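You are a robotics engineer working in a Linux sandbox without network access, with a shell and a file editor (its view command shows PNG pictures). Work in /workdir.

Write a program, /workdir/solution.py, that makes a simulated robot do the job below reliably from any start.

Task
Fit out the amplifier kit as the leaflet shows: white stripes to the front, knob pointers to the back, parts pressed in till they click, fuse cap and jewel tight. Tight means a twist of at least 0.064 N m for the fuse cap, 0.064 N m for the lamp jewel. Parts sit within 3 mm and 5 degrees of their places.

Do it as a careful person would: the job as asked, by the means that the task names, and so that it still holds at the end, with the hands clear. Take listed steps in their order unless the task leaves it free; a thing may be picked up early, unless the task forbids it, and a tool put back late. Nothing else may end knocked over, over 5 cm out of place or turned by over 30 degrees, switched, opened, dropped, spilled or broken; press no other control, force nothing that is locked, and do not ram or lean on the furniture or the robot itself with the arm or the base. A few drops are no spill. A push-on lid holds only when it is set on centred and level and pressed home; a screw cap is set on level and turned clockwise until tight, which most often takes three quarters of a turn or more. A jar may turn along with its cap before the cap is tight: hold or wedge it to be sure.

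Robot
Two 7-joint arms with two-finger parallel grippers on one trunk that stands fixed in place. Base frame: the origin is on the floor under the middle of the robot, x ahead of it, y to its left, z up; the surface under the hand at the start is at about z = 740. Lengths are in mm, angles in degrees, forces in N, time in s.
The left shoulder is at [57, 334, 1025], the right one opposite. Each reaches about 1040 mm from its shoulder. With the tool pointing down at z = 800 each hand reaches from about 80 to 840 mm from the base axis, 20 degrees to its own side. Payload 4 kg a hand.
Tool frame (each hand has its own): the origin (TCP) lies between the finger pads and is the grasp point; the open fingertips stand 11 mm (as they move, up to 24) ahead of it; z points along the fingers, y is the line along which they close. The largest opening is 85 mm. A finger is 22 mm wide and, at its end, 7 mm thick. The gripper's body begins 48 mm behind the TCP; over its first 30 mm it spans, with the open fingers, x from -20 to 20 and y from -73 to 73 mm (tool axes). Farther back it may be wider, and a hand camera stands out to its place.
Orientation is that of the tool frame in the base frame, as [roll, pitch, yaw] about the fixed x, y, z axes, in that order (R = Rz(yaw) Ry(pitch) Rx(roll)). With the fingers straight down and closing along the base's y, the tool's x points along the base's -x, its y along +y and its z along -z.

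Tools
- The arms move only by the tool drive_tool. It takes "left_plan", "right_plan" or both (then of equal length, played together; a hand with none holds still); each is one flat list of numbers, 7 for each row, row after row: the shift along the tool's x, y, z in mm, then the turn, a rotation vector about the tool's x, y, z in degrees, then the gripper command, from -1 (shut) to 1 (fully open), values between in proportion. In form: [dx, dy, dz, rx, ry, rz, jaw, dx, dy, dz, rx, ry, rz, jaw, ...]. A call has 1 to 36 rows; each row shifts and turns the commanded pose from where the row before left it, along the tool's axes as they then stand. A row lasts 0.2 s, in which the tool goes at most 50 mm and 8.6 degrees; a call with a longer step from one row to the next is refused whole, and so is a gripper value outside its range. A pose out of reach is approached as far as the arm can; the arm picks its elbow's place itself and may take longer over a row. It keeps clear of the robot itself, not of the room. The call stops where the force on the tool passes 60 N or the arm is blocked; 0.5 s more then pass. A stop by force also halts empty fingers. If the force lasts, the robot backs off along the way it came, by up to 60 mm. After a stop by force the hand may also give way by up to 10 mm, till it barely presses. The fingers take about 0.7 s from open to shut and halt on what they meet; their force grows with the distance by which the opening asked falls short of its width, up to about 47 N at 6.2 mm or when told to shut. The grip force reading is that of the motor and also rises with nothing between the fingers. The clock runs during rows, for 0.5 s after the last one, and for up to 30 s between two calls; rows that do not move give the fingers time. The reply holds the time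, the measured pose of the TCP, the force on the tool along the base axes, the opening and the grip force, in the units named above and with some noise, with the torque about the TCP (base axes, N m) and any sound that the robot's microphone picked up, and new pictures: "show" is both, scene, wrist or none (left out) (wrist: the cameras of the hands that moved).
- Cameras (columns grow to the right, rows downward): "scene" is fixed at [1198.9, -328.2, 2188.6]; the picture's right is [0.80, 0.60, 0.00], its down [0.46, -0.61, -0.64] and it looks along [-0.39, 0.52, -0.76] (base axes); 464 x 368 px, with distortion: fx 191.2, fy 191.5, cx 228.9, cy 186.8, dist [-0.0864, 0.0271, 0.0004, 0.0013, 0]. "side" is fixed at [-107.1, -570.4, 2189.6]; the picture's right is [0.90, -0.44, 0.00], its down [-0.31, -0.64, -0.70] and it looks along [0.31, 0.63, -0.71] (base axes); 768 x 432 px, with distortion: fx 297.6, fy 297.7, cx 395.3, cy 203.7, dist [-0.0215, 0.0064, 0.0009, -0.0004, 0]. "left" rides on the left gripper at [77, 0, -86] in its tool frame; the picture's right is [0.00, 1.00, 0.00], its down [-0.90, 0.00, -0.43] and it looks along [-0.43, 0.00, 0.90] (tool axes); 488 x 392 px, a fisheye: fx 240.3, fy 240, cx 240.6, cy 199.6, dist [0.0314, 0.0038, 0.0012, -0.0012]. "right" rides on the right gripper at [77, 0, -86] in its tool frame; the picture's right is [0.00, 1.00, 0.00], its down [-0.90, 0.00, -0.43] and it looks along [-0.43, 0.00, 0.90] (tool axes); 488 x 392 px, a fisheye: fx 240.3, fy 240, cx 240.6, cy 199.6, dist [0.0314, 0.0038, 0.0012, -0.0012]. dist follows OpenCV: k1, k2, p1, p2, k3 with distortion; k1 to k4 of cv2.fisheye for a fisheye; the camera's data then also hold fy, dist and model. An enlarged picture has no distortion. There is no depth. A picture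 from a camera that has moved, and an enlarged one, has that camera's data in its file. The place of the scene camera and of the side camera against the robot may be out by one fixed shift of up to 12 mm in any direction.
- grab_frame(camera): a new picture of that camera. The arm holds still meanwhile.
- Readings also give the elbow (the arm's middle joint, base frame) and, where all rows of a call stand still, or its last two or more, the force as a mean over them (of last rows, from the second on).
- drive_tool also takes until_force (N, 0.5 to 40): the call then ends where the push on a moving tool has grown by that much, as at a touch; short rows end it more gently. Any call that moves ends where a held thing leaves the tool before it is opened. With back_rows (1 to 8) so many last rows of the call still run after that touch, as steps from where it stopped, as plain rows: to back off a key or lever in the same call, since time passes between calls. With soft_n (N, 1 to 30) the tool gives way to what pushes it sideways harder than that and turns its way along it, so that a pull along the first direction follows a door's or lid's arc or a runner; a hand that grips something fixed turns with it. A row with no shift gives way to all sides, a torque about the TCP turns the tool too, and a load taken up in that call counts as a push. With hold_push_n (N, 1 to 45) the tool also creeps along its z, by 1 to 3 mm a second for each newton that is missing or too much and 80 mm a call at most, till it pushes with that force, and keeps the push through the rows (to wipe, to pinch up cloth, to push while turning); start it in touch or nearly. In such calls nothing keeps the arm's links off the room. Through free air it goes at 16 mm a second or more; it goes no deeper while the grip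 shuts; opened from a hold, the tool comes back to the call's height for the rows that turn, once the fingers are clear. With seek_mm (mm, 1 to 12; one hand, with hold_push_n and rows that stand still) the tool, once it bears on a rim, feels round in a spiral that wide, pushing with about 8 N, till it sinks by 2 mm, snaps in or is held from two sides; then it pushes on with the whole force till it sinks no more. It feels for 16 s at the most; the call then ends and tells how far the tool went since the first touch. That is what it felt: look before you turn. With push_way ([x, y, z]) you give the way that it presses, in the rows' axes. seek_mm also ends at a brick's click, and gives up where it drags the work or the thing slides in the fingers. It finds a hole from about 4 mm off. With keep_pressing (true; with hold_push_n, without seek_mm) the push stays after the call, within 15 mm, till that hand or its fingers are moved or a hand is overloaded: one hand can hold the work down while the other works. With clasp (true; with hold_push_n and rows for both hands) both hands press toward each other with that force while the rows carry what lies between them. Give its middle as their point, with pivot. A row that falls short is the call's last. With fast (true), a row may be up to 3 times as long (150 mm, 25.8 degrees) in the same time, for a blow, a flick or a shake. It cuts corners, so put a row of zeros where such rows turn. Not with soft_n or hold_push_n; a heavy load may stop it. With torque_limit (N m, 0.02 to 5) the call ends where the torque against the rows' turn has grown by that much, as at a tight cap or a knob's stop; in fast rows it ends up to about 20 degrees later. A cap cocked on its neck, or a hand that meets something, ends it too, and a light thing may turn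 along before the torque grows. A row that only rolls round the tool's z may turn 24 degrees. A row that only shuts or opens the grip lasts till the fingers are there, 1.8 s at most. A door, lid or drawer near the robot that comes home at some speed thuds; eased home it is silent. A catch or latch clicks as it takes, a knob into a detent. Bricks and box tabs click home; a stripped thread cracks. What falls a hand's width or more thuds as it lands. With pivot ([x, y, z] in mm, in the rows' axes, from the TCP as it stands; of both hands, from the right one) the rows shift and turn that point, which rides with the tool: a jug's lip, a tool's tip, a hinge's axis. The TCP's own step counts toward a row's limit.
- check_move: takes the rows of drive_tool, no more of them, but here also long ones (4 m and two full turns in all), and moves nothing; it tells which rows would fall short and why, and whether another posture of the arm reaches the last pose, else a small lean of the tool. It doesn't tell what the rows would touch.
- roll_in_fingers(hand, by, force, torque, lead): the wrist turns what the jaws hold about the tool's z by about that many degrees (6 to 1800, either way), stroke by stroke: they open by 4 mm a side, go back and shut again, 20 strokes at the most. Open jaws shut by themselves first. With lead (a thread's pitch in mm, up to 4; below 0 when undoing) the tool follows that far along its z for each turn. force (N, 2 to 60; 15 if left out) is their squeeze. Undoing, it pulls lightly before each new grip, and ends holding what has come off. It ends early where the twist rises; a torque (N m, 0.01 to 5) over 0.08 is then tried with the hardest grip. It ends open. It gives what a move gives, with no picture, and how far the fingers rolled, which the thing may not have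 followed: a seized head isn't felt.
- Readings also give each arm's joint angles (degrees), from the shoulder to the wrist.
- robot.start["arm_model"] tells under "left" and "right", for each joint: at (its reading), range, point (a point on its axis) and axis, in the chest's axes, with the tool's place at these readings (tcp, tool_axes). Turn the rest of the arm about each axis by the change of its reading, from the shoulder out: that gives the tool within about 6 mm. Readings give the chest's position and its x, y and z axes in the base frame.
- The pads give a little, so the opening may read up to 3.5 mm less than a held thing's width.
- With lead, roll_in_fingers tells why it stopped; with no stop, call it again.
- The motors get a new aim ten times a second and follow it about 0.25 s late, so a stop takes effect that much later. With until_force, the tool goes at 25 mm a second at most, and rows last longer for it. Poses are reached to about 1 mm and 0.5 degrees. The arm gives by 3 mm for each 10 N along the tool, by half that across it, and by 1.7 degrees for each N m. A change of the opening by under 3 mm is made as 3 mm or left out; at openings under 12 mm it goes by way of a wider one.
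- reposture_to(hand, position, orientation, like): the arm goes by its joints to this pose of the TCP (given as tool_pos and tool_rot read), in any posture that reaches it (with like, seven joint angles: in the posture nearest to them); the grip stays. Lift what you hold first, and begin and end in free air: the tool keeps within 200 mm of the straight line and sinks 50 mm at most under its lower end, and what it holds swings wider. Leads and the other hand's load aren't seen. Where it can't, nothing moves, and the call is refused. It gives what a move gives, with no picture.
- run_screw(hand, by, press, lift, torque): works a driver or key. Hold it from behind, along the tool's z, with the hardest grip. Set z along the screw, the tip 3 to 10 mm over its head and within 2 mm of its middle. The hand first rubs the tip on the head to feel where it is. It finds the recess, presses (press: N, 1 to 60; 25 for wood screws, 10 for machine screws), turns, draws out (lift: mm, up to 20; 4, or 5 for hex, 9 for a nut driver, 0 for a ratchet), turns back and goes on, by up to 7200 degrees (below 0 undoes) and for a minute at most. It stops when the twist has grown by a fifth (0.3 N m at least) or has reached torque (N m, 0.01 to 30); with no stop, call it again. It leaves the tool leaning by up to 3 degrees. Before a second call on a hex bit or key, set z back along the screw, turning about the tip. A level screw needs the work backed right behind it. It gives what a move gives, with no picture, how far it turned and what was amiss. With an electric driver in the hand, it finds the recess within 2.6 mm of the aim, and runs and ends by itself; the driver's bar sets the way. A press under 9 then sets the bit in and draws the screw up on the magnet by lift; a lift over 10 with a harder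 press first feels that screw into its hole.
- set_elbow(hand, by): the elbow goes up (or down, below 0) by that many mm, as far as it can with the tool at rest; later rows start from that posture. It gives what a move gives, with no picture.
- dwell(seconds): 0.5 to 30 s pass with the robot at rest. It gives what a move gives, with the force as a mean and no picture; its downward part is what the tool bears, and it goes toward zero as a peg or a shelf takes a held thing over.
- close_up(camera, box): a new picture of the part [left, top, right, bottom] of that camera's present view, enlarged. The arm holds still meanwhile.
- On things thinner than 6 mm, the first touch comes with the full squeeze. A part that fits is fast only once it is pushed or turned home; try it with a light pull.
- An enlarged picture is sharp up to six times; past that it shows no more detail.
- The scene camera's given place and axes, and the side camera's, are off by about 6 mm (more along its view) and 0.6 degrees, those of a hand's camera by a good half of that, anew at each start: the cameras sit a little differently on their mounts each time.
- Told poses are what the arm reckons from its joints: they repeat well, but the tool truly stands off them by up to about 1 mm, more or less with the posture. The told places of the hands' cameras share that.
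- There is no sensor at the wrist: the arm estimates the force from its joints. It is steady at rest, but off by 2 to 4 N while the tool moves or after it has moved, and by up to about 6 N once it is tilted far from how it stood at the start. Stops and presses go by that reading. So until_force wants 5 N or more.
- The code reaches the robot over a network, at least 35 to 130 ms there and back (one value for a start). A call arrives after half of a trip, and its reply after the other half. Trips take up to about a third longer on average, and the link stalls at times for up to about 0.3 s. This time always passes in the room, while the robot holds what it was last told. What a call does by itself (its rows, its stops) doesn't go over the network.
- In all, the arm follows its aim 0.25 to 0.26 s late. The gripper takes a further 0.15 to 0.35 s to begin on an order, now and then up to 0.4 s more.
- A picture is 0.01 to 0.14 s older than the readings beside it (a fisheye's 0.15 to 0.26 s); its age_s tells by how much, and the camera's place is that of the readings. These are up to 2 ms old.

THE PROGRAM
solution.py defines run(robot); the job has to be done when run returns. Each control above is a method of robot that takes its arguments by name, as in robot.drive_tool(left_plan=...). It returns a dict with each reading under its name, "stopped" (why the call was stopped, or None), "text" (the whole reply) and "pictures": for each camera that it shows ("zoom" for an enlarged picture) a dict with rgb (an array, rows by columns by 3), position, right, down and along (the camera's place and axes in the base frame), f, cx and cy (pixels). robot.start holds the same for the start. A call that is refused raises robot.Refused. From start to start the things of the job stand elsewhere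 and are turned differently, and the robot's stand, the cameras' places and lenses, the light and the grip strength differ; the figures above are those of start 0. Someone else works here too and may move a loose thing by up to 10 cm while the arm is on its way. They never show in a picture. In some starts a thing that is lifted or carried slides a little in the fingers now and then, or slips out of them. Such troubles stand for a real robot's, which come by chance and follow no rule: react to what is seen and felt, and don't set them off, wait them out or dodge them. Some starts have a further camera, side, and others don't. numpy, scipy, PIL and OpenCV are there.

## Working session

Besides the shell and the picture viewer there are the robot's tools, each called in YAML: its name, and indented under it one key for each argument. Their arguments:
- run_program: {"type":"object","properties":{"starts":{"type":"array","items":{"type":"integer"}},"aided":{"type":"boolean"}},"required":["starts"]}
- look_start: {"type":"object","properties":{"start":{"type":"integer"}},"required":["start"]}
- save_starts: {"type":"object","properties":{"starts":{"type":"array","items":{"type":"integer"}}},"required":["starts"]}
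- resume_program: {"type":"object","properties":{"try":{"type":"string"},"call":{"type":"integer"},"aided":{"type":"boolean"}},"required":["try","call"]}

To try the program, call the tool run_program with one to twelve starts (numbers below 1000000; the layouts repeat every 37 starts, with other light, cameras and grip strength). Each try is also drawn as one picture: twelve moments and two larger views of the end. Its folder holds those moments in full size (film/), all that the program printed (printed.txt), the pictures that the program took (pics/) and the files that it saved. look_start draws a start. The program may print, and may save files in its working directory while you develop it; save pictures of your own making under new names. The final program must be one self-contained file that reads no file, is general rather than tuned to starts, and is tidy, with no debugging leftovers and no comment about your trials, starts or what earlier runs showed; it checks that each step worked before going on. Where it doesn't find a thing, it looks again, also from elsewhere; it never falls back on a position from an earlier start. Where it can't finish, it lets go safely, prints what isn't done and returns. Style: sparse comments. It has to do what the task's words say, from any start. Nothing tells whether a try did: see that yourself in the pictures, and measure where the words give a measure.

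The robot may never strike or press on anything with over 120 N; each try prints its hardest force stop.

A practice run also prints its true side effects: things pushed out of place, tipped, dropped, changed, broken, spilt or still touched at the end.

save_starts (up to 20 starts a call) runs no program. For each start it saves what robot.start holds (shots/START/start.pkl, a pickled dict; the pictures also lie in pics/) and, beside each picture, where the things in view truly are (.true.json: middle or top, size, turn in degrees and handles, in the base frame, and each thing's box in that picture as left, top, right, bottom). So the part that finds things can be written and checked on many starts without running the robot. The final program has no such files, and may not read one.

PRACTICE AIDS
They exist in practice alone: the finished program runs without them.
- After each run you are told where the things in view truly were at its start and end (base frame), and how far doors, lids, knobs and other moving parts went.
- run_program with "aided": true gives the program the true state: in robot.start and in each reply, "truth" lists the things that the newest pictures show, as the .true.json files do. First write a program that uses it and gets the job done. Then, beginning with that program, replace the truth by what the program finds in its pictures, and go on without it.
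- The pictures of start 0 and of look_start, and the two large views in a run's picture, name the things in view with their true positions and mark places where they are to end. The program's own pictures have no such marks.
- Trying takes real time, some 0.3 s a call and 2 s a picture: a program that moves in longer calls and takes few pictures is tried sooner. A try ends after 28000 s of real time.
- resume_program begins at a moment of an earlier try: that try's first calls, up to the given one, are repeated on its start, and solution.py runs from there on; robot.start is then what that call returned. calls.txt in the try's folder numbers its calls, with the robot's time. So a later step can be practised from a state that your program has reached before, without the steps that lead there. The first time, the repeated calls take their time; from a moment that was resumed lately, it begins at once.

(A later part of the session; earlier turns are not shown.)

run_program:
  starts: [6,4,20,15,23,0,13,35]
  aided: true

```text
start 6: the program ran to its end; ended at 3203 s after 1781 calls; force stops 0; side effects: none; picture: runs/034_start6/film.png
truly, at the start (base frame, mm): amplifier chassis middle [551.0, -118.0, 799.0], turned 79.0 degrees; mains fuse middle [542.0, -386.0, 762.0], turned -93.0 degrees; output valve middle [730.0, 321.0, 758.0], turned 5.0 degrees; output valve middle [676.0, 149.0, 795.0], turned -125.0 degrees; rectifier valve middle [676.0, 215.0, 797.0], turned -40.0 degrees; plug-in capacitor middle [610.0, 281.0, 782.0], turned -105.0 degrees; plug-in capacitor middle [610.0, 149.0, 782.0], turned -60.0 degrees; preamp valve middle [610.0, 215.0, 781.0], turned -140.0 degrees; preamp valve middle [544.0, 281.0, 781.0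], turned -80.0 degrees; preamp valve middle [493.0, 253.0, 754.0], turned -4.0 degrees; preamp valve middle [544.0, 149.0, 781.0], turned -115.0 degrees; valve shield middle [674.0, -392.0, 786.0], turned -93.0 degrees; valve shield middle [670.0, -458.0, 786.0], turned -93.0 degrees; valve shield middle [667.0, -524.0, 786.0], turned -93.0 degrees; valve shield middle [601.0, -521.0, 786.0], turned -93.0 degrees; control knob middle [610.0, -385.0, 755.0], turned -68.0 degrees
truly, at the end (base frame, mm): amplifier chassis middle [551.0, -118.0, 799.0], turned 79.0 degrees; mains fuse middle [589.0, -290.0, 812.0], turned -104.0 degrees; output valve middle [488.0, -106.0, 847.0], turned 81.0 degrees; output valve middle [501.0, -35.0, 847.0], turned 81.0 degrees; rectifier valve middle [475.0, -177.0, 850.0], turned 79.0 degrees; plug-in capacitor middle [588.0, 38.0, 835.0], turned 79.0 degrees; plug-in capacitor middle [529.0, -276.0, 835.0], turned 80.0 degrees; preamp valve middle [560.0, -89.0, 834.0], turned 79.0 degrees; preamp valve middle [549.0, -148.0, 834.0], turned 81.0 degrees; preamp valve middle [572.0, -30.0, 834.0], turned 78.0 degrees; preamp valve middle [538.0, -207.0, 834.0], turned 82.0 degrees; valve shield middle [560.0, -89.0, 836.0], turned -104.0 degrees; valve shield middle [549.0, -148.0, 836.0], turned -99.0 degrees; valve shield middle [572.0, -30.0, 836.0], turned -105.0 degrees; valve shield middle [538.0, -207.0, 836.0], turned -108.0 degrees; control knob middle [633.0, -42.0, 807.0], turned 78.0 degrees
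rectifier: none is to be seen
rectifier: none is to be seen
rectifier: none is to be seen
capacitor: it is not where it was
knob: it is not where it was

start 4: the program ran to its end; ended at 2142 s after 1086 calls; force stops 1, the hardest at 62 N; side effects: none; picture: runs/034_start4/film.png
truly, at the start (base frame, mm): amplifier chassis middle [513.0, -77.0, 799.0], turned -93.0 degrees; mains fuse middle [532.0, -338.0, 762.0], turned -91.0 degrees; output valve middle [676.0, 331.0, 795.0], turned -70.0 degrees; output valve middle [716.0, 123.0, 758.0], turned -81.0 degrees; rectifier valve middle [676.0, 265.0, 797.0], turned -40.0 degrees; plug-in capacitor middle [610.0, 331.0, 782.0], turned -105.0 degrees; plug-in capacitor middle [543.0, 198.0, 782.0], turned -25.0 degrees; preamp valve middle [610.0, 265.0, 781.0], turned -140.0 degrees; preamp valve middle [544.0, 331.0, 781.0], turned -80.0 degrees; preamp valve middle [544.0, 265.0, 781.0], turned -50.0 degrees; preamp valve middle [484.0, 368.0, 754.0], turned 166.0 degrees; valve shield middle [722.0, -298.0, 758.0], turned -85.0 degrees; valve shield middle [663.0, -405.0, 786.0], turned -91.0 degrees; valve shield middle [662.0, -471.0, 786.0], turned -91.0 degrees; valve shield middle [596.0, -470.0, 786.0], turned -91.0 degrees; control knob middle [600.0, -334.0, 755.0], turned -66.0 degrees
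truly, at the end (base frame, mm): amplifier chassis middle [513.0, -77.0, 799.0], turned -93.0 degrees; mains fuse middle [452.0, 89.0, 812.0], turned -134.0 degrees; output valve middle [577.0, -80.0, 847.0], turned -94.0 degrees; output valve middle [573.0, -152.0, 847.0], turned -93.0 degrees; rectifier valve middle [581.0, -8.0, 850.0], turned -92.0 degrees; plug-in capacitor middle [496.0, -236.0, 835.0], turned -94.0 degrees; plug-in capacitor middle [513.0, 83.0, 835.0], turned -93.0 degrees; preamp valve middle [507.0, -107.0, 834.0], turned -93.0 degrees; preamp valve middle [510.0, -47.0, 834.0], turned -93.0 degrees; preamp valve middle [513.0, 14.0, 835.0], turned -79.0 degrees; preamp valve middle [504.0, -166.0, 835.0], turned -98.0 degrees; valve shield middle [504.0, -166.0, 836.0], turned 62.0 degrees; valve shield middle [507.0, -107.0, 836.0], turned 122.0 degrees; valve shield middle [510.0, -47.0, 836.0], turned 89.0 degrees; valve shield middle [514.0, 13.0, 836.0], turned 85.0 degrees; control knob middle [442.0, -163.0, 807.0], turned -94.0 degrees
shield: it does not click
shield: it does not click
shield: the right hand was stopped: stopped in row 15 (right hand): the held thing left the tool; the commanded pose is now the measured one

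start 20: the program ran to its end; ended at 2214 s after 1324 calls; force stops 0; side effects: none; picture: runs/034_start20/film.png
truly, at the start (base frame, mm): amplifier chassis middle [715.0, -120.0, 799.0], turned 80.0 degrees; mains fuse middle [633.0, -394.0, 762.0], turned -87.0 degrees; output valve middle [776.0, 281.0, 795.0], turned -70.0 degrees; output valve middle [776.0, 149.0, 795.0], turned -125.0 degrees; rectifier valve middle [776.0, 215.0, 797.0], turned -40.0 degrees; plug-in capacitor middle [710.0, 281.0, 782.0], turned -105.0 degrees; plug-in capacitor middle [710.0, 149.0, 782.0], turned -60.0 degrees; preamp valve middle [710.0, 215.0, 781.0], turned -140.0 degrees; preamp valve middle [591.0, 225.0, 754.0], turned -9.0 degrees; preamp valve middle [767.0, 362.0, 754.0], turned 68.0 degrees; preamp valve middle [644.0, 149.0, 781.0], turned -115.0 degrees; valve shield middle [765.0, -386.0, 786.0], turned -87.0 degrees; valve shield middle [769.0, -452.0, 786.0], turned -87.0 degrees; valve shield middle [779.0, -527.0, 786.0], turned -30.0 degrees; valve shield middle [706.0, -522.0, 786.0], turned -87.0 degrees; control knob middle [701.0, -386.0, 755.0], turned -62.0 degrees
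truly, at the end (base frame, mm): amplifier chassis middle [714.0, -120.0, 799.0], turned 80.0 degrees; mains fuse middle [756.0, -291.0, 812.0], turned -91.0 degrees; output valve middle [663.0, -38.0, 847.0], turned 81.0 degrees; output valve middle [651.0, -109.0, 847.0], turned 80.0 degrees; rectifier valve middle [639.0, -180.0, 850.0], turned 84.0 degrees; plug-in capacitor middle [696.0, -279.0, 835.0], turned 82.0 degrees; plug-in capacitor middle [749.0, 37.0, 836.0], turned 67.0 degrees; preamp valve middle [713.0, -150.0, 834.0], turned 79.0 degrees; preamp valve middle [733.0, -32.0, 834.0], turned 81.0 degrees; preamp valve middle [703.0, -209.0, 834.0], turned 80.0 degrees; valve shield middle [713.0, -150.0, 836.0], turned -102.0 degrees; valve shield middle [723.0, -91.0, 836.0], turned -31.0 degrees; valve shield middle [733.0, -32.0, 836.0], turned 25.0 degrees; valve shield middle [703.0, -209.0, 836.0], turned -93.0 degrees; control knob middle [784.0, -101.0, 807.0], turned 79.0 degrees; control knob middle [774.0, -160.0, 807.0], turned 80.0 degrees
capacitor: its mark is not to be seen

start 15: the program ran to its end; ended at 1666 s after 904 calls; force stops 0; side effects: none; picture: runs/034_start15/film.png
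truly, at the start (base frame, mm): amplifier chassis middle [685.0, 35.0, 799.0], turned 80.0 degrees; output valve middle [773.0, 444.0, 795.0], turned -67.0 degrees; output valve middle [781.0, 312.0, 795.0], turned -122.0 degrees; rectifier valve middle [777.0, 378.0, 797.0], turned -37.0 degrees; plug-in capacitor middle [708.0, 440.0, 782.0], turned -102.0 degrees; plug-in capacitor middle [716.0, 308.0, 782.0], turned -57.0 degrees; preamp valve middle [712.0, 374.0, 781.0], turned -137.0 degrees; preamp valve middle [642.0, 436.0, 781.0], turned -77.0 degrees; preamp valve middle [646.0, 370.0, 781.0], turned -47.0 degrees; preamp valve middle [650.0, 304.0, 781.0], turned -112.0 degrees; valve shield middle [786.0, -251.0, 786.0], turned -95.0 degrees; valve shield middle [781.0, -317.0, 786.0], turned -95.0 degrees; valve shield middle [775.0, -383.0, 786.0], turned -95.0 degrees; valve shield middle [709.0, -377.0, 786.0], turned -95.0 degrees; control knob middle [723.0, -242.0, 755.0], turned -70.0 degrees; control knob middle [729.0, -284.0, 755.0], turned -135.0 degrees
truly, at the end (base frame, mm): amplifier chassis middle [685.0, 35.0, 799.0], turned 80.0 degrees; output valve middle [622.0, 45.0, 847.0], turned 80.0 degrees; output valve middle [634.0, 116.0, 847.0], turned 80.0 degrees; rectifier valve middle [610.0, -26.0, 850.0], turned 79.0 degrees; plug-in capacitor middle [666.0, -124.0, 835.0], turned 80.0 degrees; plug-in capacitor middle [719.0, 191.0, 835.0], turned 80.0 degrees; preamp valve middle [674.0, -55.0, 834.0], turned 80.0 degrees; preamp valve middle [694.0, 64.0, 834.0], turned 80.0 degrees; preamp valve middle [684.0, 4.0, 834.0], turned 81.0 degrees; preamp valve middle [704.0, 123.0, 834.0], turned 79.0 degrees; valve shield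 middle [704.0, 123.0, 836.0], turned -105.0 degrees; valve shield middle [694.0, 64.0, 836.0], turned -104.0 degrees; valve shield middle [684.0, 4.0, 836.0], turned -75.0 degrees; valve shield middle [674.0, -55.0, 836.0], turned -112.0 degrees; control knob middle [765.0, 112.0, 807.0], turned 81.0 degrees; control knob middle [755.0, 53.0, 807.0], turned 82.0 degrees

start 23: the program ran to its end; ended at 1727 s after 999 calls; force stops 0; side effects: none; picture: runs/034_start23/film.png
truly, at the start (base frame, mm): amplifier chassis middle [631.0, 150.0, 799.0], turned -2.0 degrees; output valve middle [751.0, 495.0, 795.0], turned -63.0 degrees; output valve middle [814.0, 282.0, 758.0], turned -134.0 degrees; rectifier valve middle [759.0, 429.0, 797.0], turned -33.0 degrees; plug-in capacitor middle [686.0, 486.0, 782.0], turned -98.0 degrees; plug-in capacitor middle [702.0, 356.0, 782.0], turned -53.0 degrees; preamp valve middle [694.0, 421.0, 781.0], turned -133.0 degrees; preamp valve middle [620.0, 478.0, 781.0], turned -73.0 degrees; preamp valve middle [628.0, 413.0, 781.0], turned -43.0 degrees; preamp valve middle [637.0, 347.0, 781.0], turned -108.0 degrees; valve shield middle [803.0, -188.0, 786.0], turned 11.0 degrees; valve shield middle [796.0, -261.0, 786.0], turned -89.0 degrees; valve shield middle [798.0, -327.0, 786.0], turned -89.0 degrees; valve shield middle [732.0, -329.0, 786.0], turned -89.0 degrees; control knob middle [730.0, -193.0, 755.0], turned -64.0 degrees; control knob middle [741.0, -235.0, 755.0], turned -129.0 degrees
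truly, at the end (base frame, mm): amplifier chassis middle [631.0, 150.0, 799.0], turned -2.0 degrees; output valve middle [634.0, 213.0, 847.0], turned -3.0 degrees; output valve middle [706.0, 210.0, 847.0], turned -3.0 degrees; rectifier valve middle [562.0, 217.0, 850.0], turned -1.0 degrees; plug-in capacitor middle [791.0, 135.0, 835.0], turned -3.0 degrees; plug-in capacitor middle [471.0, 148.0, 835.0], turned -2.0 degrees; preamp valve middle [541.0, 149.0, 834.0], turned -1.0 degrees; preamp valve middle [661.0, 144.0, 834.0], turned -3.0 degrees; preamp valve middle [601.0, 147.0, 834.0], turned -3.0 degrees; preamp valve middle [721.0, 142.0, 834.0], turned -3.0 degrees; valve shield middle [721.0, 142.0, 836.0], turned -13.0 degrees; valve shield middle [661.0, 144.0, 836.0], turned -96.0 degrees; valve shield middle [601.0, 147.0, 836.0], turned -74.0 degrees; valve shield middle [541.0, 149.0, 836.0], turned -56.0 degrees; control knob middle [718.0, 80.0, 807.0], turned 0.0 degrees; control knob middle [659.0, 82.0, 807.0], turned -3.0 degrees
cap: it is not where it was
knob: it is not where it was

start 0: the program ran to its end; ended at 1573 s after 866 calls; force stops 0; side effects: none; picture: runs/034_start0/film.png
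truly, at the start (base frame, mm): amplifier chassis middle [559.0, 22.0, 799.0], turned -90.0 degrees; output valve middle [708.0, 417.0, 795.0], turned -66.0 degrees; output valve middle [717.0, 286.0, 795.0], turned -121.0 degrees; rectifier valve middle [713.0, 352.0, 797.0], turned -36.0 degrees; plug-in capacitor middle [660.0, 479.0, 777.0], turned 90.0 degrees; plug-in capacitor middle [652.0, 281.0, 782.0], turned -56.0 degrees; preamp valve middle [647.0, 347.0, 781.0], turned -136.0 degrees; preamp valve middle [568.0, 530.0, 754.0], turned -110.0 degrees; preamp valve middle [581.0, 342.0, 781.0], turned -46.0 degrees; preamp valve middle [586.0, 276.0, 781.0], turned -111.0 degrees; valve shield middle [714.0, -234.0, 786.0], turned -89.0 degrees; valve shield middle [715.0, -300.0, 786.0], turned -89.0 degrees; valve shield middle [716.0, -366.0, 786.0], turned -89.0 degrees; valve shield middle [650.0, -366.0, 786.0], turned -89.0 degrees; control knob middle [650.0, -230.0, 755.0], turned -64.0 degrees; control knob middle [660.0, -272.0, 755.0], turned -129.0 degrees
truly, at the end (base frame, mm): amplifier chassis middle [559.0, 22.0, 799.0], turned -90.0 degrees; output valve middle [623.0, 22.0, 847.0], turned -90.0 degrees; output valve middle [622.0, -50.0, 847.0], turned -89.0 degrees; rectifier valve middle [624.0, 94.0, 850.0], turned -91.0 degrees; plug-in capacitor middle [550.0, -138.0, 835.0], turned -90.0 degrees; plug-in capacitor middle [552.0, 182.0, 835.0], turned -90.0 degrees; preamp valve middle [556.0, 112.0, 834.0], turned -91.0 degrees; preamp valve middle [568.0, 530.0, 754.0], turned -110.0 degrees; preamp valve middle [555.0, 52.0, 834.0], turned -90.0 degrees; preamp valve middle [555.0, -8.0, 834.0], turned -91.0 degrees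; valve shield middle [556.0, 112.0, 836.0], turned 125.0 degrees; valve shield middle [555.0, 52.0, 836.0], turned 92.0 degrees; valve shield middle [716.0, -366.0, 786.0], turned -89.0 degrees; valve shield middle [555.0, -8.0, 836.0], turned 91.0 degrees; control knob middle [492.0, -67.0, 807.0], turned -89.0 degrees; control knob middle [493.0, 53.0, 807.0], turned -91.0 degrees
preamp: no grip reaches it
preamp: no grip reaches it
preamp: no grip reaches it
preamp: no grip reaches it
preamp: no grip reaches it
preamp: no grip reaches it
preamp: no grip reaches it
preamp: no grip reaches it
knob: it is not where it was
Not done: the preamp at 90, -4 mm on the chassis
Not done: the shield at 90, -4 mm on the chassis

start 13: the program ran to its end; ended at 2246 s after 1267 calls; force stops 1, the hardest at 63 N; side effects: none; picture: runs/034_start13/film.png
truly, at the start (base frame, mm): amplifier chassis middle [532.0, -55.0, 799.0], turned -7.0 degrees; mains fuse middle [530.0, -394.0, 762.0], turned -80.0 degrees; output valve middle [709.0, 337.0, 759.0], turned 157.0 degrees; output valve middle [676.0, 149.0, 795.0], turned -125.0 degrees; rectifier valve middle [676.0, 215.0, 797.0], turned -40.0 degrees; plug-in capacitor middle [610.0, 281.0, 782.0], turned -105.0 degrees; plug-in capacitor middle [610.0, 149.0, 782.0], turned -60.0 degrees; preamp valve middle [610.0, 215.0, 781.0], turned -140.0 degrees; preamp valve middle [593.0, 379.0, 754.0], turned 57.0 degrees; preamp valve middle [544.0, 215.0, 781.0], turned -50.0 degrees; preamp valve middle [488.0, 137.0, 754.0], turned 178.0 degrees; valve shield middle [660.0, -372.0, 786.0], turned -80.0 degrees; valve shield middle [671.0, -437.0, 786.0], turned -80.0 degrees; valve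 shield middle [682.0, -502.0, 786.0], turned -80.0 degrees; valve shield middle [617.0, -513.0, 786.0], turned -80.0 degrees; control knob middle [597.0, -379.0, 755.0], turned -55.0 degrees
truly, at the end (base frame, mm): amplifier chassis middle [532.0, -55.0, 799.0], turned -7.0 degrees; mains fuse middle [363.0, -106.0, 812.0], turned -175.0 degrees; output valve middle [611.0, 0.0, 847.0], turned -7.0 degrees; output valve middle [540.0, 8.0, 847.0], turned 2.0 degrees; rectifier valve middle [468.0, 17.0, 850.0], turned -8.0 degrees; plug-in capacitor middle [690.0, -82.0, 835.0], turned -8.0 degrees; plug-in capacitor middle [372.0, -44.0, 835.0], turned -6.0 degrees; preamp valve middle [502.0, -56.0, 834.0], turned 7.0 degrees; preamp valve middle [561.0, -63.0, 834.0], turned -7.0 degrees; preamp valve middle [442.0, -49.0, 834.0], turned -7.0 degrees; preamp valve middle [621.0, -70.0, 835.0], turned 6.0 degrees; valve shield middle [561.0, -63.0, 836.0], turned -160.0 degrees; valve shield middle [442.0, -49.0, 836.0], turned -131.0 degrees; valve shield middle [621.0, -70.0, 836.0], turned -81.0 degrees; valve shield middle [502.0, -56.0, 836.0], turned 169.0 degrees; control knob middle [614.0, -131.0, 807.0], turned -7.0 degrees
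shield: it does not click
shield: the right hand was stopped: stopped in row 13 (right hand): the held thing left the tool; the commanded pose is now the measured one
shield: the right hand was stopped: stopped in row 5 (right hand): the held thing left the tool; the commanded pose is now the measured one
cap: it is not where it was
Not done: the output at 0, 64 mm on the chassis

start 35: the program ran to its end; ended at 1593 s after 849 calls; force stops 0; side effects: none; picture: runs/034_start35/film.png
truly, at the start (base frame, mm): amplifier chassis middle [631.0, -77.0, 799.0], turned -90.0 degrees; output valve middle [776.0, 331.0, 795.0], turned -70.0 degrees; output valve middle [776.0, 199.0, 795.0], turned -125.0 degrees; rectifier valve middle [776.0, 265.0, 797.0], turned -40.0 degrees; plug-in capacitor middle [667.0, 426.0, 757.0], turned -90.0 degrees; plug-in capacitor middle [710.0, 199.0, 782.0], turned -60.0 degrees; preamp valve middle [710.0, 265.0, 781.0], turned -140.0 degrees; preamp valve middle [596.0, 377.0, 754.0], turned 152.0 degrees; preamp valve middle [644.0, 265.0, 781.0], turned -50.0 degrees; preamp valve middle [644.0, 199.0, 781.0], turned -115.0 degrees; valve shield middle [783.0, -346.0, 786.0], turned -95.0 degrees; valve shield middle [778.0, -412.0, 786.0], turned -95.0 degrees; valve shield middle [772.0, -478.0, 786.0], turned -95.0 degrees; valve shield middle [706.0, -472.0, 786.0], turned -95.0 degrees; control knob middle [720.0, -337.0, 755.0], turned -70.0 degrees; control knob middle [726.0, -379.0, 755.0], turned -135.0 degrees
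truly, at the end (base frame, mm): amplifier chassis middle [631.0, -77.0, 799.0], turned -90.0 degrees; output valve middle [695.0, -77.0, 847.0], turned -90.0 degrees; output valve middle [695.0, -149.0, 847.0], turned -92.0 degrees; rectifier valve middle [694.0, -5.0, 850.0], turned -89.0 degrees; plug-in capacitor middle [623.0, -237.0, 835.0], turned -90.0 degrees; plug-in capacitor middle [622.0, 83.0, 835.0], turned -90.0 degrees; preamp valve middle [627.0, -47.0, 834.0], turned -89.0 degrees; preamp valve middle [627.0, -167.0, 834.0], turned -90.0 degrees; preamp valve middle [626.0, 13.0, 834.0], turned -90.0 degrees; preamp valve middle [627.0, -107.0, 834.0], turned -91.0 degrees; valve shield middle [627.0, -47.0, 836.0], turned 85.0 degrees; valve shield middle [627.0, -107.0, 836.0], turned 90.0 degrees; valve shield middle [627.0, -167.0, 836.0], turned 60.0 degrees; valve shield middle [626.0, 13.0, 836.0], turned 78.0 degrees; control knob middle [565.0, -167.0, 807.0], turned -90.0 degrees; control knob middle [565.0, -47.0, 807.0], turned -90.0 degrees
jewel: it is not where it was
```

```bash
cd /workdir/runs; tail -qn1 034_*/log.txt; echo; awk '/LEG capacitor/{f=1} /LEG preamp|DRAG/{if(f&&c++>0)exit} f' 034_start20/log.txt | cut -c1-175 | head -70
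```

```text
 866 1572.5 end 1779 cpu 81 MB 384
1267 2245.8 end 2454 cpu 95 MB 400
 904 1666.4 end 1860 cpu 42 MB 357
1324 2213.5 end 2410 cpu 67 MB 395
 999 1726.6 end 1965 cpu 57 MB 371
 849 1593.4 end 1785 cpu 65 MB 392
1086 2142.2 end 2412 cpu 84 MB 394
1781 3202.9 end 3337 cpu 295 MB 417

 286  488.8 LEG capacitor [709. 281. 782.] L [ 0. 20. 55.] spin 270.0 cost 21 stop [644. 215. 746.] [0. 0. 1.] 420
 290  500.9   reach capacitor 1.15 moved [0.  0.2 0. ] err [-0.5  0.2  0.5] tilt 0/0 dyaw 0
 293  507.4   took w 32.8
 297  515.9   hold w 32.8 was err [ 0.3 -0.3 -0.1] tilt 0/0 dyaw 0 | turned 0.0
 300  521.7    drive until=8 [643.4 214.5 803.8] F [ 0.3 -0.8 -0.2] w 32.8  the force on the tool changed by as much as w
 300  521.7   set_in True off [-0.4 -0.6  0.2]
 319  551.9  mark capacitor None 5 err [ 0.8 -0.   0.5] tilt 0/0 dyaw 1 
 319  551.9 LEG capacitor [644. 215. 782.] R [-20.  20.  55.] spin 10.0 cost 7 ('capacitor', -160, -8) 467
 324  564.7   reach capacitor 0.84 moved [ 0.5 -1.   0. ] err [ 1.3 -1.   0.5] tilt 0/0 dyaw 1
 327  571.0   took w 32.8
 332  579.9   hold w 32.8 was err [ 1.4 -0.6 -1.6] tilt 0/0 dyaw 1 | turned -1.1
 333  579.9   aim [ 0.03 -0.32] fresh 2 err [ 1.4 -0.6 -1.6] tilt 0/0 dyaw 0
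 336  586.0    drive until=8 [ 695.7 -279.3  858.3] F [0.5 1.3 0.3] w 32.8  the force on the tool changed by as much as w
 336  586.0   set_in True off [0.5 0.2 2.5]
 337  586.0   hold w 32.8 was err [0.5 0.3 0.4] tilt 0/0 dyaw 0 | turned -1.3
 339  589.5    drive hold_=25 [ 696.  -278.8  858. ] F [-6.9 -1.3 24.9] w 32.8  
 340  591.8    drive hold_=35 [ 695.4 -278.9  856.9] F [-12.5  -2.3  33.7] w 32.8 snap 
 341  594.0    drive hold_=5 [ 695.6 -278.9  856.9] F [-1.3  0.8  4.3] w 32.8  
 347  601.5  mark capacitor (-160, -8) 1 err [ 0.1 -0.1 -0.2] tilt 0/0 dyaw -0 wanted -1.2
 347  601.5 DONE ('capacitor', -160, -8)
 347  601.5 LEG capacitor [710. 150. 782.] L [-16.  20.  55.] spin 25.0 cost 10 ('capacitor', 160, -8) 511
 352  614.6   reach capacitor 0.74 moved [ 0.2 -1.5  0. ] err [0.1 0.1 0.5] tilt 0/0 dyaw 5
 355  620.8   took w 32.8
 359  629.3   hold w 32.8 was err [ 0.2 -0.2 -0.6] tilt 0/0 dyaw 5 | turned 0.0
 360  629.3   aim [0.24 0.01] fresh 3 err [ 0.2 -0.2 -0.6] tilt 0/0 dyaw 5
 363  635.5    drive until=8 [749.1  35.6 857.1] F [ 0.2 -1.4 -0.5] w 32.8  the force on the tool changed by as much as w
 363  635.5   set_in True off [-0.  -0.3  1.2]
 364  635.5   hold w 32.8 was err [-0.7 -0.1  0. ] tilt 0/0 dyaw 4 | turned 0.0
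 365  637.8    drive hold_=25 [749.3  35.4 856.8] F [-10.5   3.2  24.8] w 32.8  
 366  640.0    drive hold_=35 [748.8  35.7 855.6] F [-14.8   5.3  34. ] w 32.8 snap 
 367  642.2    drive hold_=5 [748.9  35.7 855.6] F [-5.4  0.8  4.4] w 32.8  
 375  658.3  mark capacitor (160, -8) 1 err [ 0.2  0.3 -0.2] tilt 0/0 dyaw -0 wanted 4.5
 375  658.3 FASTEN ('capacitor', 160, -8) True
 381  671.2   reach capacitor 0.93 moved [0. 0. 0.] err [ 0.2  0.3 -0.2] tilt 0/0 dyaw -0
 384  677.6   took w 32.8
 386  679.2   hold w 32.8 was err [-0.2 -0.1  0.6] tilt 0/0 dyaw 12 | turned -11.5
 388  682.6    drive hold_=5 [748.8  36.1 855.5] F [-4.4 -2.8  4.6] w 32.8  
 399  701.6  mark capacitor (160, -8) 2 err [ 0.2  0.3 -0.2] tilt 0/0 dyaw -0 wanted 4.4
 399  701.6 FASTEN ('capacitor', 160, -8) True
 404  712.8   reach capacitor 0.98 moved [ 0.2 -0.2  0. ] err [ 0.4  0.  -0.2] tilt 0/0 dyaw -0
 407  719.1   took w 32.8
 409  720.5   hold w 32.8 was err [ 1.  -0.1 -0.7] tilt 0/0 dyaw 12 | turned -11.0
 411  724.0    drive hold_=5 [750.4  36.  857.2] F [ 1.6 -0.4  4.8] w 32.8  
 417  732.1  mark capacitor (160, -8) 1 err [ 0.2  0.3 -0.2] tilt 0/0 dyaw 1 wanted 3.4
 417  732.1 FASTEN ('capacitor', 160, -8) True
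 420  735.4   reach capacitor 0.94 moved [0. 0. 0.] err [ 0.2  0.3 -0.2] tilt 0/0 dyaw 1
 423  741.6   took w 32.8
 425  743.0   hold w 32.8 was err [-0.2 -0.2 -0.2] tilt 0/0 dyaw 12 | turned -11.4
 427  746.5    drive hold_=5 [749.4  36.1 856.6] F [-2.3  0.2  5.4] w 32.8  
 449  785.7  mark capacitor (160, -8) 5 err [ 0.2  0.3 -0.2] tilt 0/0 
 449  785.7 SAID capacitor: its mark is not to be seen
 449  785.7 RECOVER
 459  803.1  chassis True Frame(origin=array([ 715.25, -120.06,    0.  ]), yaw=np.float64(80.27145191295837))
 467  820.9  examine capacitor 0.00->0.91 [749.9  36.3 834.8] [0. 0. 1.] err [-0.1  0.3 -0.2] tilt 0/0
 475  839.2  mark capacitor (160, -8) 2 err [-0.1  0.3 -0.2] tilt 0/0 dyaw 0 wanted 4.0
 475  839.2 DONE ('capacitor', 160, -8)
 483  848.3  mark preamp None 2 err [0.1 0.7 0.5] tilt 0/0 dyaw 0 
 483  848.3 LEG preamp [644. 149. 782.] R [-20.    14.09  50.  ] spin 305.0 cost 19 ('preamp', -90, -4) 704
 486  853.6   reach preamp 1.41 moved [ 0.  -0.5  0. ] err [0.1 0.2 0.5] tilt 0/0 dyaw 0
 489  859.7   took w 27.2
 493  869.4   hold w 26.8 was err [-0.6  0.2 -0.7] tilt 1/0 dyaw 0 | turned 0.0
 494  869.4   aim [-0.14 -0.2 ] fresh 2 err [-0.6  0.2 -0.7] tilt 1/0 dyaw 0
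 497  875.4    drive until=8 [ 702.  -206.   858.9] F [1.9 1.1 3.7] w 26.8  the force on the tool changed by as much as w
 497  875.4   set_in True off [-0.3  0.2  1.8]
 498  875.4   hold w 26.8 was err [-0.8  0.1 -0.1] tilt 1/0 dyaw 0 | turned 0.0
 499  877.7    drive hold_=25 [ 701.8 -205.7  857.4] F [-6.3 -0.8 24. ] w 26.8 snap 
 500  879.9    drive hold_=5 [ 701.8 -205.7  857.4] F [0.4 1.1 4.1] w 26.8  
 505  887.4  mark preamp (-90, -4) 1 err [-0.   0.6 -0.2] tilt 0/0 dyaw -0 wanted 0.6
 505  887.4 DONE ('preamp', -90, -4)
```

```bash
cd /workdir/runs && grep -n "pop" 034_*/log.txt | cut -c1-200; echo; grep -A12 "LEG jewel" 034_start20/log.txt | cut -c1-170 | tail -32; grep "stroke jewel" 034_start20/log.txt | awk '{printf "%s ",$NF}'
```

```text
034_start0/log.txt:42: 172  338.1    drive [621.6 -50.2 882. ] F [2.6 1.3 2.2] w 36.7 pop 
034_start13/log.txt:33: 154  289.7    drive [539.6   7.3 871.5] F [-0.7 -3.1 -1.2] w 36.7 pop 
034_start13/log.txt:66: 236  406.2    drive [539.6   8.5 871.1] F [-1.1 -1.3 -1. ] w 36.4 pop 
034_start13/log.txt:121: 391  668.3    drive [611.    0.5 881.9] F [1.  0.1 1.9] w 36.7 pop 
034_start13/log.txt:302: 859 1532.3    drive hold_=10 seek_=3 [621.9 -73.2 877.1] F [-1.6  1.6  0. ] w 36.7 pop it sank and bears again, or is held from two 
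034_start15/log.txt:41: 156  286.9    drive [634.3 116.  883.6] F [-4.1  0.4  1.3] w 36.8 pop 
034_start20/log.txt:289: 979 1743.5    drive [805.6  32.1 827. ] F [-0.5 -3.4  1. ] w 24.0 pop 
034_start20/log.txt:304:1094 1878.5    drive [802.3  33.4 828.9] F [ 0.7 -2.1  3.8] w 32.8 pop 
034_start4/log.txt:148: 428  820.2    drive hold_=25 [514.7  18.2 877.6] F [-4.8 -5.7 24.6] w 36.0 pop 
034_start4/log.txt:213: 562 1131.2    drive hold_=25 [ 502.6 -162.3  877.7] F [-7.2 -3.1 24.6] w 36.9 pop 
034_start6/log.txt:129: 911 1656.0    drive [ 488.6 -106.4  871.3] F [ 1.9 -0.5  1.9] w 36.4 pop 

 913 1636.4 LEG jewel [ 646. -527.  756.] R [ 0.   8.5 10. ] spin 95.0 cost 103 stop [ 520. -180.  740.] [0. 0. 1.] 1521
 917 1642.8   reach jewel 1.29 moved [-0.5  0.2  0. ] no truth
 920 1648.0   took w 24.0
 927 1660.8    drive until=8 [ 520.5 -180.6  766. ] F [-0.3 -0.4  2.7] w 24.0  the force on the tool changed by as much as w
 927 1660.8   set_in True off [ 0.5 -0.1  0.3]
 935 1670.3  examine jewel 0.00->1.13 [ 520.6 -181.5  750. ] [0. 0. 1.] no truth
 935 1670.3 LEG jewel [ 521. -182.  750.] L [-20.     5.04  10.  ] spin 0.0 cost 40 ('jewel', 162, -70) 1553
 941 1687.3   reach jewel 0.94 moved [1.2 1.5 0. ] no truth
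 944 1692.6   took w 24.0
 948 1699.7   aim [ 0.11 -0.49] fresh 1 no truth
 951 1705.5    drive until=8 [806.4  28.4 827.4] F [-0.2 -2.5  1.5] w 24.0  the force on the tool changed by as much as w
 951 1705.5   set_in True off [0.5 0.1 0.6]
 953 1708.5 SCREW ('jewel', 162, -70)
 956 1710.6   reach jewel 0.82 moved [0.5 0.2 0. ] no truth
 964 1722.4 stroke jewel 0.0 30.0 -20.0 2 0.11
 970 1731.2 stroke jewel 30.0 30.0 -20.0 2 0.0
 976 1739.5 stroke jewel 60.0 30.0 -20.0 2 0.03
 979 1743.5    drive [805.6  32.1 827. ] F [-0.5 -3.4  1. ] w 24.0 pop 
 980 1744.9    drive [806.5  33.6 826.9] F [ 2.8 -2.3 -0.3] w 31.6 snap 
0.11 0.0 0.03 -0.03 0.05 -0.03 -0.01 0.14 0.16 0.04 0.37 0.07 0.71 0.29 0.13 0.51 0.1 0.16 0.07 0.01 -0.06 0.04 0.05 -0.02 0.05 0.13 0.32 0.11 0.12 0.31 0.25 0.25 
```

```bash
cd /workdir/runs && awk '/LEG shield/{f=1} /LEG fuse/{exit} f' 034_start4/log.txt | grep -v "took\|reach " | cut -c1-150 | head -70
```

```text
 406  764.5 LEG shield [ 661. -403.  786.] R [ 0. 20. 64.] spin 320.0 cost 0 ('shield', -90, -4) 744
 420  796.8   aim [-1.61  0.9 ] fresh 2 err [-0.5  0.6 -0.5] tilt 0/0
 422  802.6    drive until=8 [512.   13.7 896.5] F [-0.3  0.1 -0.3] w 36.4  the force on the tool changed by as much as w
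 423  804.0    drive until=8 [511.8  14.1 896.5] F [ 0.  -0.1 -0.5] w 36.4  the force on the tool changed by as much as w
 424  807.5    drive hold_=10 seek_=3 [512.5  15.  878.1] F [-1.6 -1.   0.5] w 36.4  it sank and bears again, or is held from two 
 425  809.7    drive hold_=4 [512.5  15.  878.1] F [-2.5 -1.7  3.7] w 36.4  
 426  815.8    drive hold_=10 seek_=3 [514.5  17.3 877.7] F [-1.6 -1.4  0.2] w 36.0  it sank and bears again, or is held from two 
 427  818.0    drive hold_=4 [514.6  17.4 877.7] F [-1.9 -1.9  3.8] w 36.0  
 427  818.0   set_in True off [ 1.6  2.4 14.7]
 428  820.2    drive hold_=25 [514.7  18.2 877.6] F [-4.8 -5.7 24.6] w 36.0 pop 
 429  822.5    drive hold_=35 [514.6  18.6 877.5] F [-6.8 -6.6 35.1] w 36.0  
 430  824.7    drive hold_=45 [515.5  17.9 862.9] F [-7.4 -8.1 43. ] w 35.6  
 431  826.9    drive hold_=45 [515.5  18.1 862.9] F [-6.9 -6.7 47.4] w 35.6  
 432  828.5    drive [516.5  18.3 862.8] F [-3.2 -3.2  4. ] w 35.6  the force on the tool passed its limit at 62 
 433  830.7    drive hold_=5 [516.5  18.2 862.9] F [-3.2 -2.3  5.2] w 35.6  
 433  830.7 SAID shield: it does not click
 433  830.7 RECOVER
 441  849.6   set_in True off [  0.4   0.3 -14.1]
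 451  864.4  chassis True Frame(origin=array([512.11, -77.03,   0.  ]), yaw=np.float64(-93.1241869438426))
 462  892.5  examine shield 0.00->1.05 [ 662.4 -404.   786. ] [0. 0. 1.] err [-1.5  1.  -0. ] tilt 0/0
 462  892.5 LEG shield [ 595. -469.  786.] R [ 0. 20. 64.] spin 0.0 cost 0 ('shield', -90, -4) 888
 472  915.2   aim [-1.78  0.77] fresh 2 err [-0.2  0.8 -0.4] tilt 0/0
 475  922.7    drive until=8 [510.8  13.6 877.7] F [-2.6 -1.3  2.1] w 36.9  the force on the tool changed by as much as w
 476  931.1    drive hold_=10 seek_=3 [512.9  15.7 864.2] F [-1.2 -2.5  0.3] w 36.9  it sank and bears again, or is held from two 
 477  933.3    drive hold_=4 [513.1  15.7 864.2] F [-1.6 -2.6  3.1] w 36.9  
 477  933.3   set_in True off [1.7 0.2 1.5]
 478  935.6    drive hold_=25 [512.8  16.4 863.3] F [-4.7 -6.8 24.1] w 36.9  
 479  937.8    drive hold_=35 [514.7  14.2 855. ] F [-3.7 -8.9 32.5] w 36.9 snap 
 480  940.0    drive hold_=5 [514.8  14.1 854.8] F [ 0.7 -7.9  6.7] w 36.9  
 482  944.1 DONE ('shield', -90, -4)
 482  944.1 LEG shield [ 660. -469.  786.] R [ 0. 20. 64.] spin 320.0 cost 2 ('shield', -30, -4) 958
 493  969.3   aim [-1.62  1.27] fresh 3 err [-0.8  0.8 -0.3] tilt 0/0
 495  975.1    drive until=8 [507.9 -46.  896.5] F [-0.2 -1.8  1.5] w 36.4  the force on the tool changed by as much as w
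 496  976.5    drive until=8 [509.1 -45.3 896.6] F [-0.3 -1.   1.8] w 36.4  the force on the tool changed by as much as w
 497  980.1    drive hold_=10 seek_=3 [509.1 -46.  878.4] F [-1.9 -1.1  0.9] w 36.4  it sank and bears again, or is held from two 
 498  982.4    drive hold_=4 [509.  -45.8 878.3] F [-2.2 -1.2  3.2] w 36.4  
 499  987.9    drive hold_=10 seek_=3 [511.1 -48.1 864.5] F [-2.9  0.7 -0.1] w 36.4  it sank and bears again, or is held from two 
 500  990.1    drive hold_=4 [511.6 -47.8 864.4] F [-3.4 -0.3  4.7] w 36.4  
 500  990.1   set_in True off [ 3.1 -1.6  1.5]
 501  992.3    drive hold_=25 [511.5 -47.  863.8] F [-5.9 -3.8 24.6] w 36.0  
 502  994.6    drive hold_=35 [511.4 -47.5 862.6] F [-8.7 -5.7 35.7] w 36.0 snap 
 503  996.8    drive hold_=5 [511.4 -47.6 862.6] F [-3.7  0.   5.9] w 36.0  
 505 1000.5 DONE ('shield', -30, -4)
 505 1000.5 LEG shield [ 662. -404.  786.] R [ 0. 20. 64.] spin 300.0 cost 2 ('shield', 30, -4) 1031
 515 1024.8   aim [-1.59  1.19] fresh 3 err [0.6 0.2 0. ] tilt 0/0
 517 1030.6    drive until=8 [ 504.9 -106.   896.6] F [-0.7 -1.6 -1. ] w 36.9  the force on the tool changed by as much as w
 518 1033.3    drive until=8 [ 505.2 -106.5  878.5] F [-1.5 -1.2  1.3] w 36.9  the force on the tool changed by as much as w
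 519 1038.7    drive hold_=10 seek_=3 [ 507.8 -107.3  864.7] F [-1.9  1.6  0.6] w 36.9  it sank and bears again, or is held from two 
 520 1041.0    drive hold_=4 [ 507.8 -106.9  864.6] F [-2.3  1.4  4. ] w 36.9  
 520 1041.0   set_in True off [ 2.6 -0.6  1.4]
 521 1043.2    drive hold_=25 [ 507.6 -106.6  864.6] F [-4.3 -1.1 24.4] w 36.9  
 522 1045.4    drive hold_=35 [ 507.5 -106.8  857.3] F [-5.3 -5.6 33.4] w 35.6 snap 
 523 1047.6    drive hold_=5 [ 507.5 -106.9  857.3] F [-0.3 -0.7  5.2] w 35.6  
 525 1051.3 DONE ('shield', 30, -4)
 525 1051.3 LEG shield [ 721. -298.  758.] R [-72.     8.33  64.  ] spin 180.0 cost 18 stop [ 400. -495.  740.] [0. 0. 1.] 1101
 537 1075.3    drive until=8 [ 391.6 -506.9  809.5] F [-3.8 -0.9  1.7] w 36.9  the force on the tool changed by as much as w
 537 1075.3   set_in True off [ 0.  -0.1  1. ]
 546 1094.2  examine shield 0.00->0.94 [ 398.2 -495.6  780. ] [0. 0. 1.] err [-1.8  0.4  0. ] tilt 0/0
 546 1094.2 LEG shield [ 398. -496.  780.] R [ 0. 20. 64.] spin 320.0 cost 2 ('shield', 90, -4) 1136
 556 1115.7   aim [-1.59  1.31] fresh 2 err [-0.4 -0.2 -0.2] tilt 0/0
 559 1123.2    drive until=8 [ 501.8 -164.7  878. ] F [-1.3 -1.6  1.1] w 36.9  the force on the tool changed by as much as w
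 560 1126.7    drive hold_=10 seek_=3 [ 502.6 -163.1  878. ] F [-2.7 -1.1  1.6] w 36.9  it sank and bears again, or is held from two 
 561 1129.0    drive hold_=4 [ 502.7 -163.1  878. ] F [-2.9 -1.1  3.7] w 36.9  
 561 1129.0   set_in True off [ 1.5  1.7 15.1]
 562 1131.2    drive hold_=25 [ 502.6 -162.3  877.7] F [-7.2 -3.1 24.6] w 36.9 pop 
 563 1133.4    drive hold_=35 [ 502.7 -161.5  869.9] F [-8.1 -3.4 32.1] w 36.4  
 564 1135.7    drive hold_=45 [ 503.5 -161.4  860.5] F [-4.3 -3.6 43.8] w 35.6  
 565 1137.9    drive hold_=45 [ 503.6 -161.3  860.4] F [-4.7 -3.9 45.9] w 35.6  
 567 1141.7    drive hold_=5 [ 502.3 -163.8  860.4] F [-1.5 -1.   5.7] w 35.6  
 567 1141.7 SAID shield: it does not click
```

```bash
cd /workdir/runs && sed -n 18,128p 034_start13/log.txt | grep -v "took\|reach \|aim\|hold_=5\|hold_=4 \|until=" | cut -c1-135 | awk '{$2="";print}'
```

```text
123  DONE ('rectifier', -72, 64)
123  LEG output [677. 150. 795.] L [ 0. 20. 70.] spin 330.0 cost 3 ('output', 0, 64) 258
135  hold w 36.4 was err [-0.5 0.7 -0.6] tilt 1/0 dyaw 3 | turned -7.6
139  set_in True off [-0.4 -0.3 1.8]
140  hold w 36.4 was err [-0.7 0.3 -0.1] tilt 1/0 dyaw -5 | turned 0.0
141  drive hold_=25 [539.6 8.8 871.7] F [-4.8 3. 23.7] w 36.4 snap
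147  mark output (0, 64) 1 err [ 0. -0.4 0. ] tilt 0/0 dyaw -0 wanted -4.7
147  FASTEN ('output', 0, 64) True
154  drive [539.6 7.3 871.5] F [-0.7 -3.1 -1.2] w 36.7 pop
155  hold w 36.7 was err [ 2.1 -0.3 -0.6] tilt 0/1 dyaw -11 | turned 0.0
157  drive hold_=25 [539.8 7.1 871.4] F [-4. -0.3 25. ] w 36.7 snap
164  mark output (0, 64) 1 err [ 0. -0.4 0. ] tilt 0/0 dyaw 0 wanted -11.0
164  FASTEN ('output', 0, 64) True
172  hold w 36.7 was err [ 0.5 0.6 -0.4] tilt 0/0 dyaw -18 | turned 18.7
179  mark output (0, 64) 1 err [ 0. -0.4 0. ] tilt 0/0 dyaw -0 wanted -10.6
179  FASTEN ('output', 0, 64) True
187  hold w 36.7 was err [-0.5 0.6 -0.4] tilt 0/0 dyaw -18 | turned 18.8
194  mark output (0, 64) 1 err [ 0. -0.4 0. ] tilt 0/0 dyaw -0 wanted -10.7
194  FASTEN ('output', 0, 64) True
202  hold w 36.7 was err [-0.2 0.7 -0.7] tilt 0/0 dyaw -18 | turned 18.8
209  mark output (0, 64) 1 err [ 0. -0.4 0. ] tilt 0/0 dyaw 0 wanted -10.9
209  FASTEN ('output', 0, 64) True
217  hold w 36.7 was err [ 0.5 0.7 -0.4] tilt 0/0 dyaw -18 | turned 18.2
227  mark output (0, 64) 2 err [ 0. -0.4 0. ] tilt 0/0 dyaw 0 wanted -11.1
227  FASTEN ('output', 0, 64) True
235  hold w 36.7 was err [-1.1 0.5 -0.5] tilt 0/0 dyaw -18 | turned 18.5
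236  drive [539.6 8.5 871.1] F [-1.1 -1.3 -1. ] w 36.4 pop
237  drive hold_=25 [539.4 8.2 871. ] F [-7.6 2.3 24.8] w 36.4 snap
244  mark output (0, 64) 1 err [ 0. -0.4 0. ] tilt 0/0 dyaw -0 wanted -8.6
244  FAILED ('output', 0, 64)
244  LEG output [709. 338. 758.] L [-108. 8.33 82. ] spin 180.0 cost 60 stop [449. 270. 758.] [-1. 0. 0.] 424
256  set_in True off [-0.2 -0. 3.9]
265  examine output 0.00->1.58 [397. 270.6 758.5] [-1. 0. 0.] err [ 3. 0.6 -0.5] tilt 90/90
265  LEG output [397. 271. 758.] R [-72. 8.33 70. ] spin 180.0 cost 19 stop [544. 150. 746.] [0. 0. 1.] 454
281  set_in True off [ 0.8 0.4 -2.1]
299  mark output None 4 err [-1.1 -0.6 -0.2] tilt 0/0 dyaw -0
299  LEG output [544. 150. 795.] L [ 0. 20. 70.] spin 330.0 cost 3 ('output', 72, 64) 510
310  hold w 36.7 was err [-0.8 0.8 -5.5] tilt 1/0 dyaw 2 | turned -7.8
314  set_in True off [-0.1 -0.3 6.7]
315  hold w 36.7 was err [-0.8 0.6 -0. ] tilt 0/0 dyaw -7 | turned 0.0
316  drive hold_=25 [611.8 1.4 876.5] F [-6.7 3. 24. ] w 36.7 snap
322  mark output (72, 64) 1 err [ 0.5 -0.8 0. ] tilt 0/0 dyaw -0 wanted -6.3
322  FASTEN ('output', 72, 64) True
330  hold w 36.7 was err [-0.3 -0.1 -0.3] tilt 0/0 dyaw -14 | turned 14.4
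338  mark output (72, 64) 1 err [ 0.5 -0.8 0. ] tilt 0/0 dyaw -1 wanted -5.9
338  FASTEN ('output', 72, 64) True
346  hold w 36.7 was err [-0.2 0.1 -0.4] tilt 0/0 dyaw -14 | turned 14.3
353  mark output (72, 64) 1 err [ 0.5 -0.8 0. ] tilt 0/0 dyaw -0 wanted -6.6
353  FASTEN ('output', 72, 64) True
361  hold w 36.7 was err [-0. 0. -0.4] tilt 0/0 dyaw -14 | turned 14.0
368  mark output (72, 64) 1 err [ 0.5 -0.8 0. ] tilt 0/0 dyaw -1 wanted -5.7
368  FASTEN ('output', 72, 64) True
376  hold w 36.7 was err [ 1.9 -0.2 -0.4] tilt 0/0 dyaw -14 | turned 0.0
384  mark output (72, 64) 1 err [ 0.5 -0.8 0. ] tilt 0/0 dyaw -1 wanted -6.1
384  FASTEN ('output', 72, 64) True
391  drive [611. 0.5 881.9] F [1. 0.1 1.9] w 36.7 pop
392  hold w 36.7 was err [-0.1 -0. -0.1] tilt 0/0 dyaw -13 | turned 14.0
394  drive hold_=25 [610.8 -0.3 882.1] F [-4.8 4.2 25.1] w 36.7 snap
400  mark output (72, 64) 1 err [ 0.5 -0.8 0. ] tilt 0/0 dyaw -0 wanted 0.6
400  DONE ('output', 72, 64)
400  LEG capacitor [610. 151. 783.] L [ 0. 20. 55.] spin 0.0 cost 0 ('capacitor', -160, -8) 650
```

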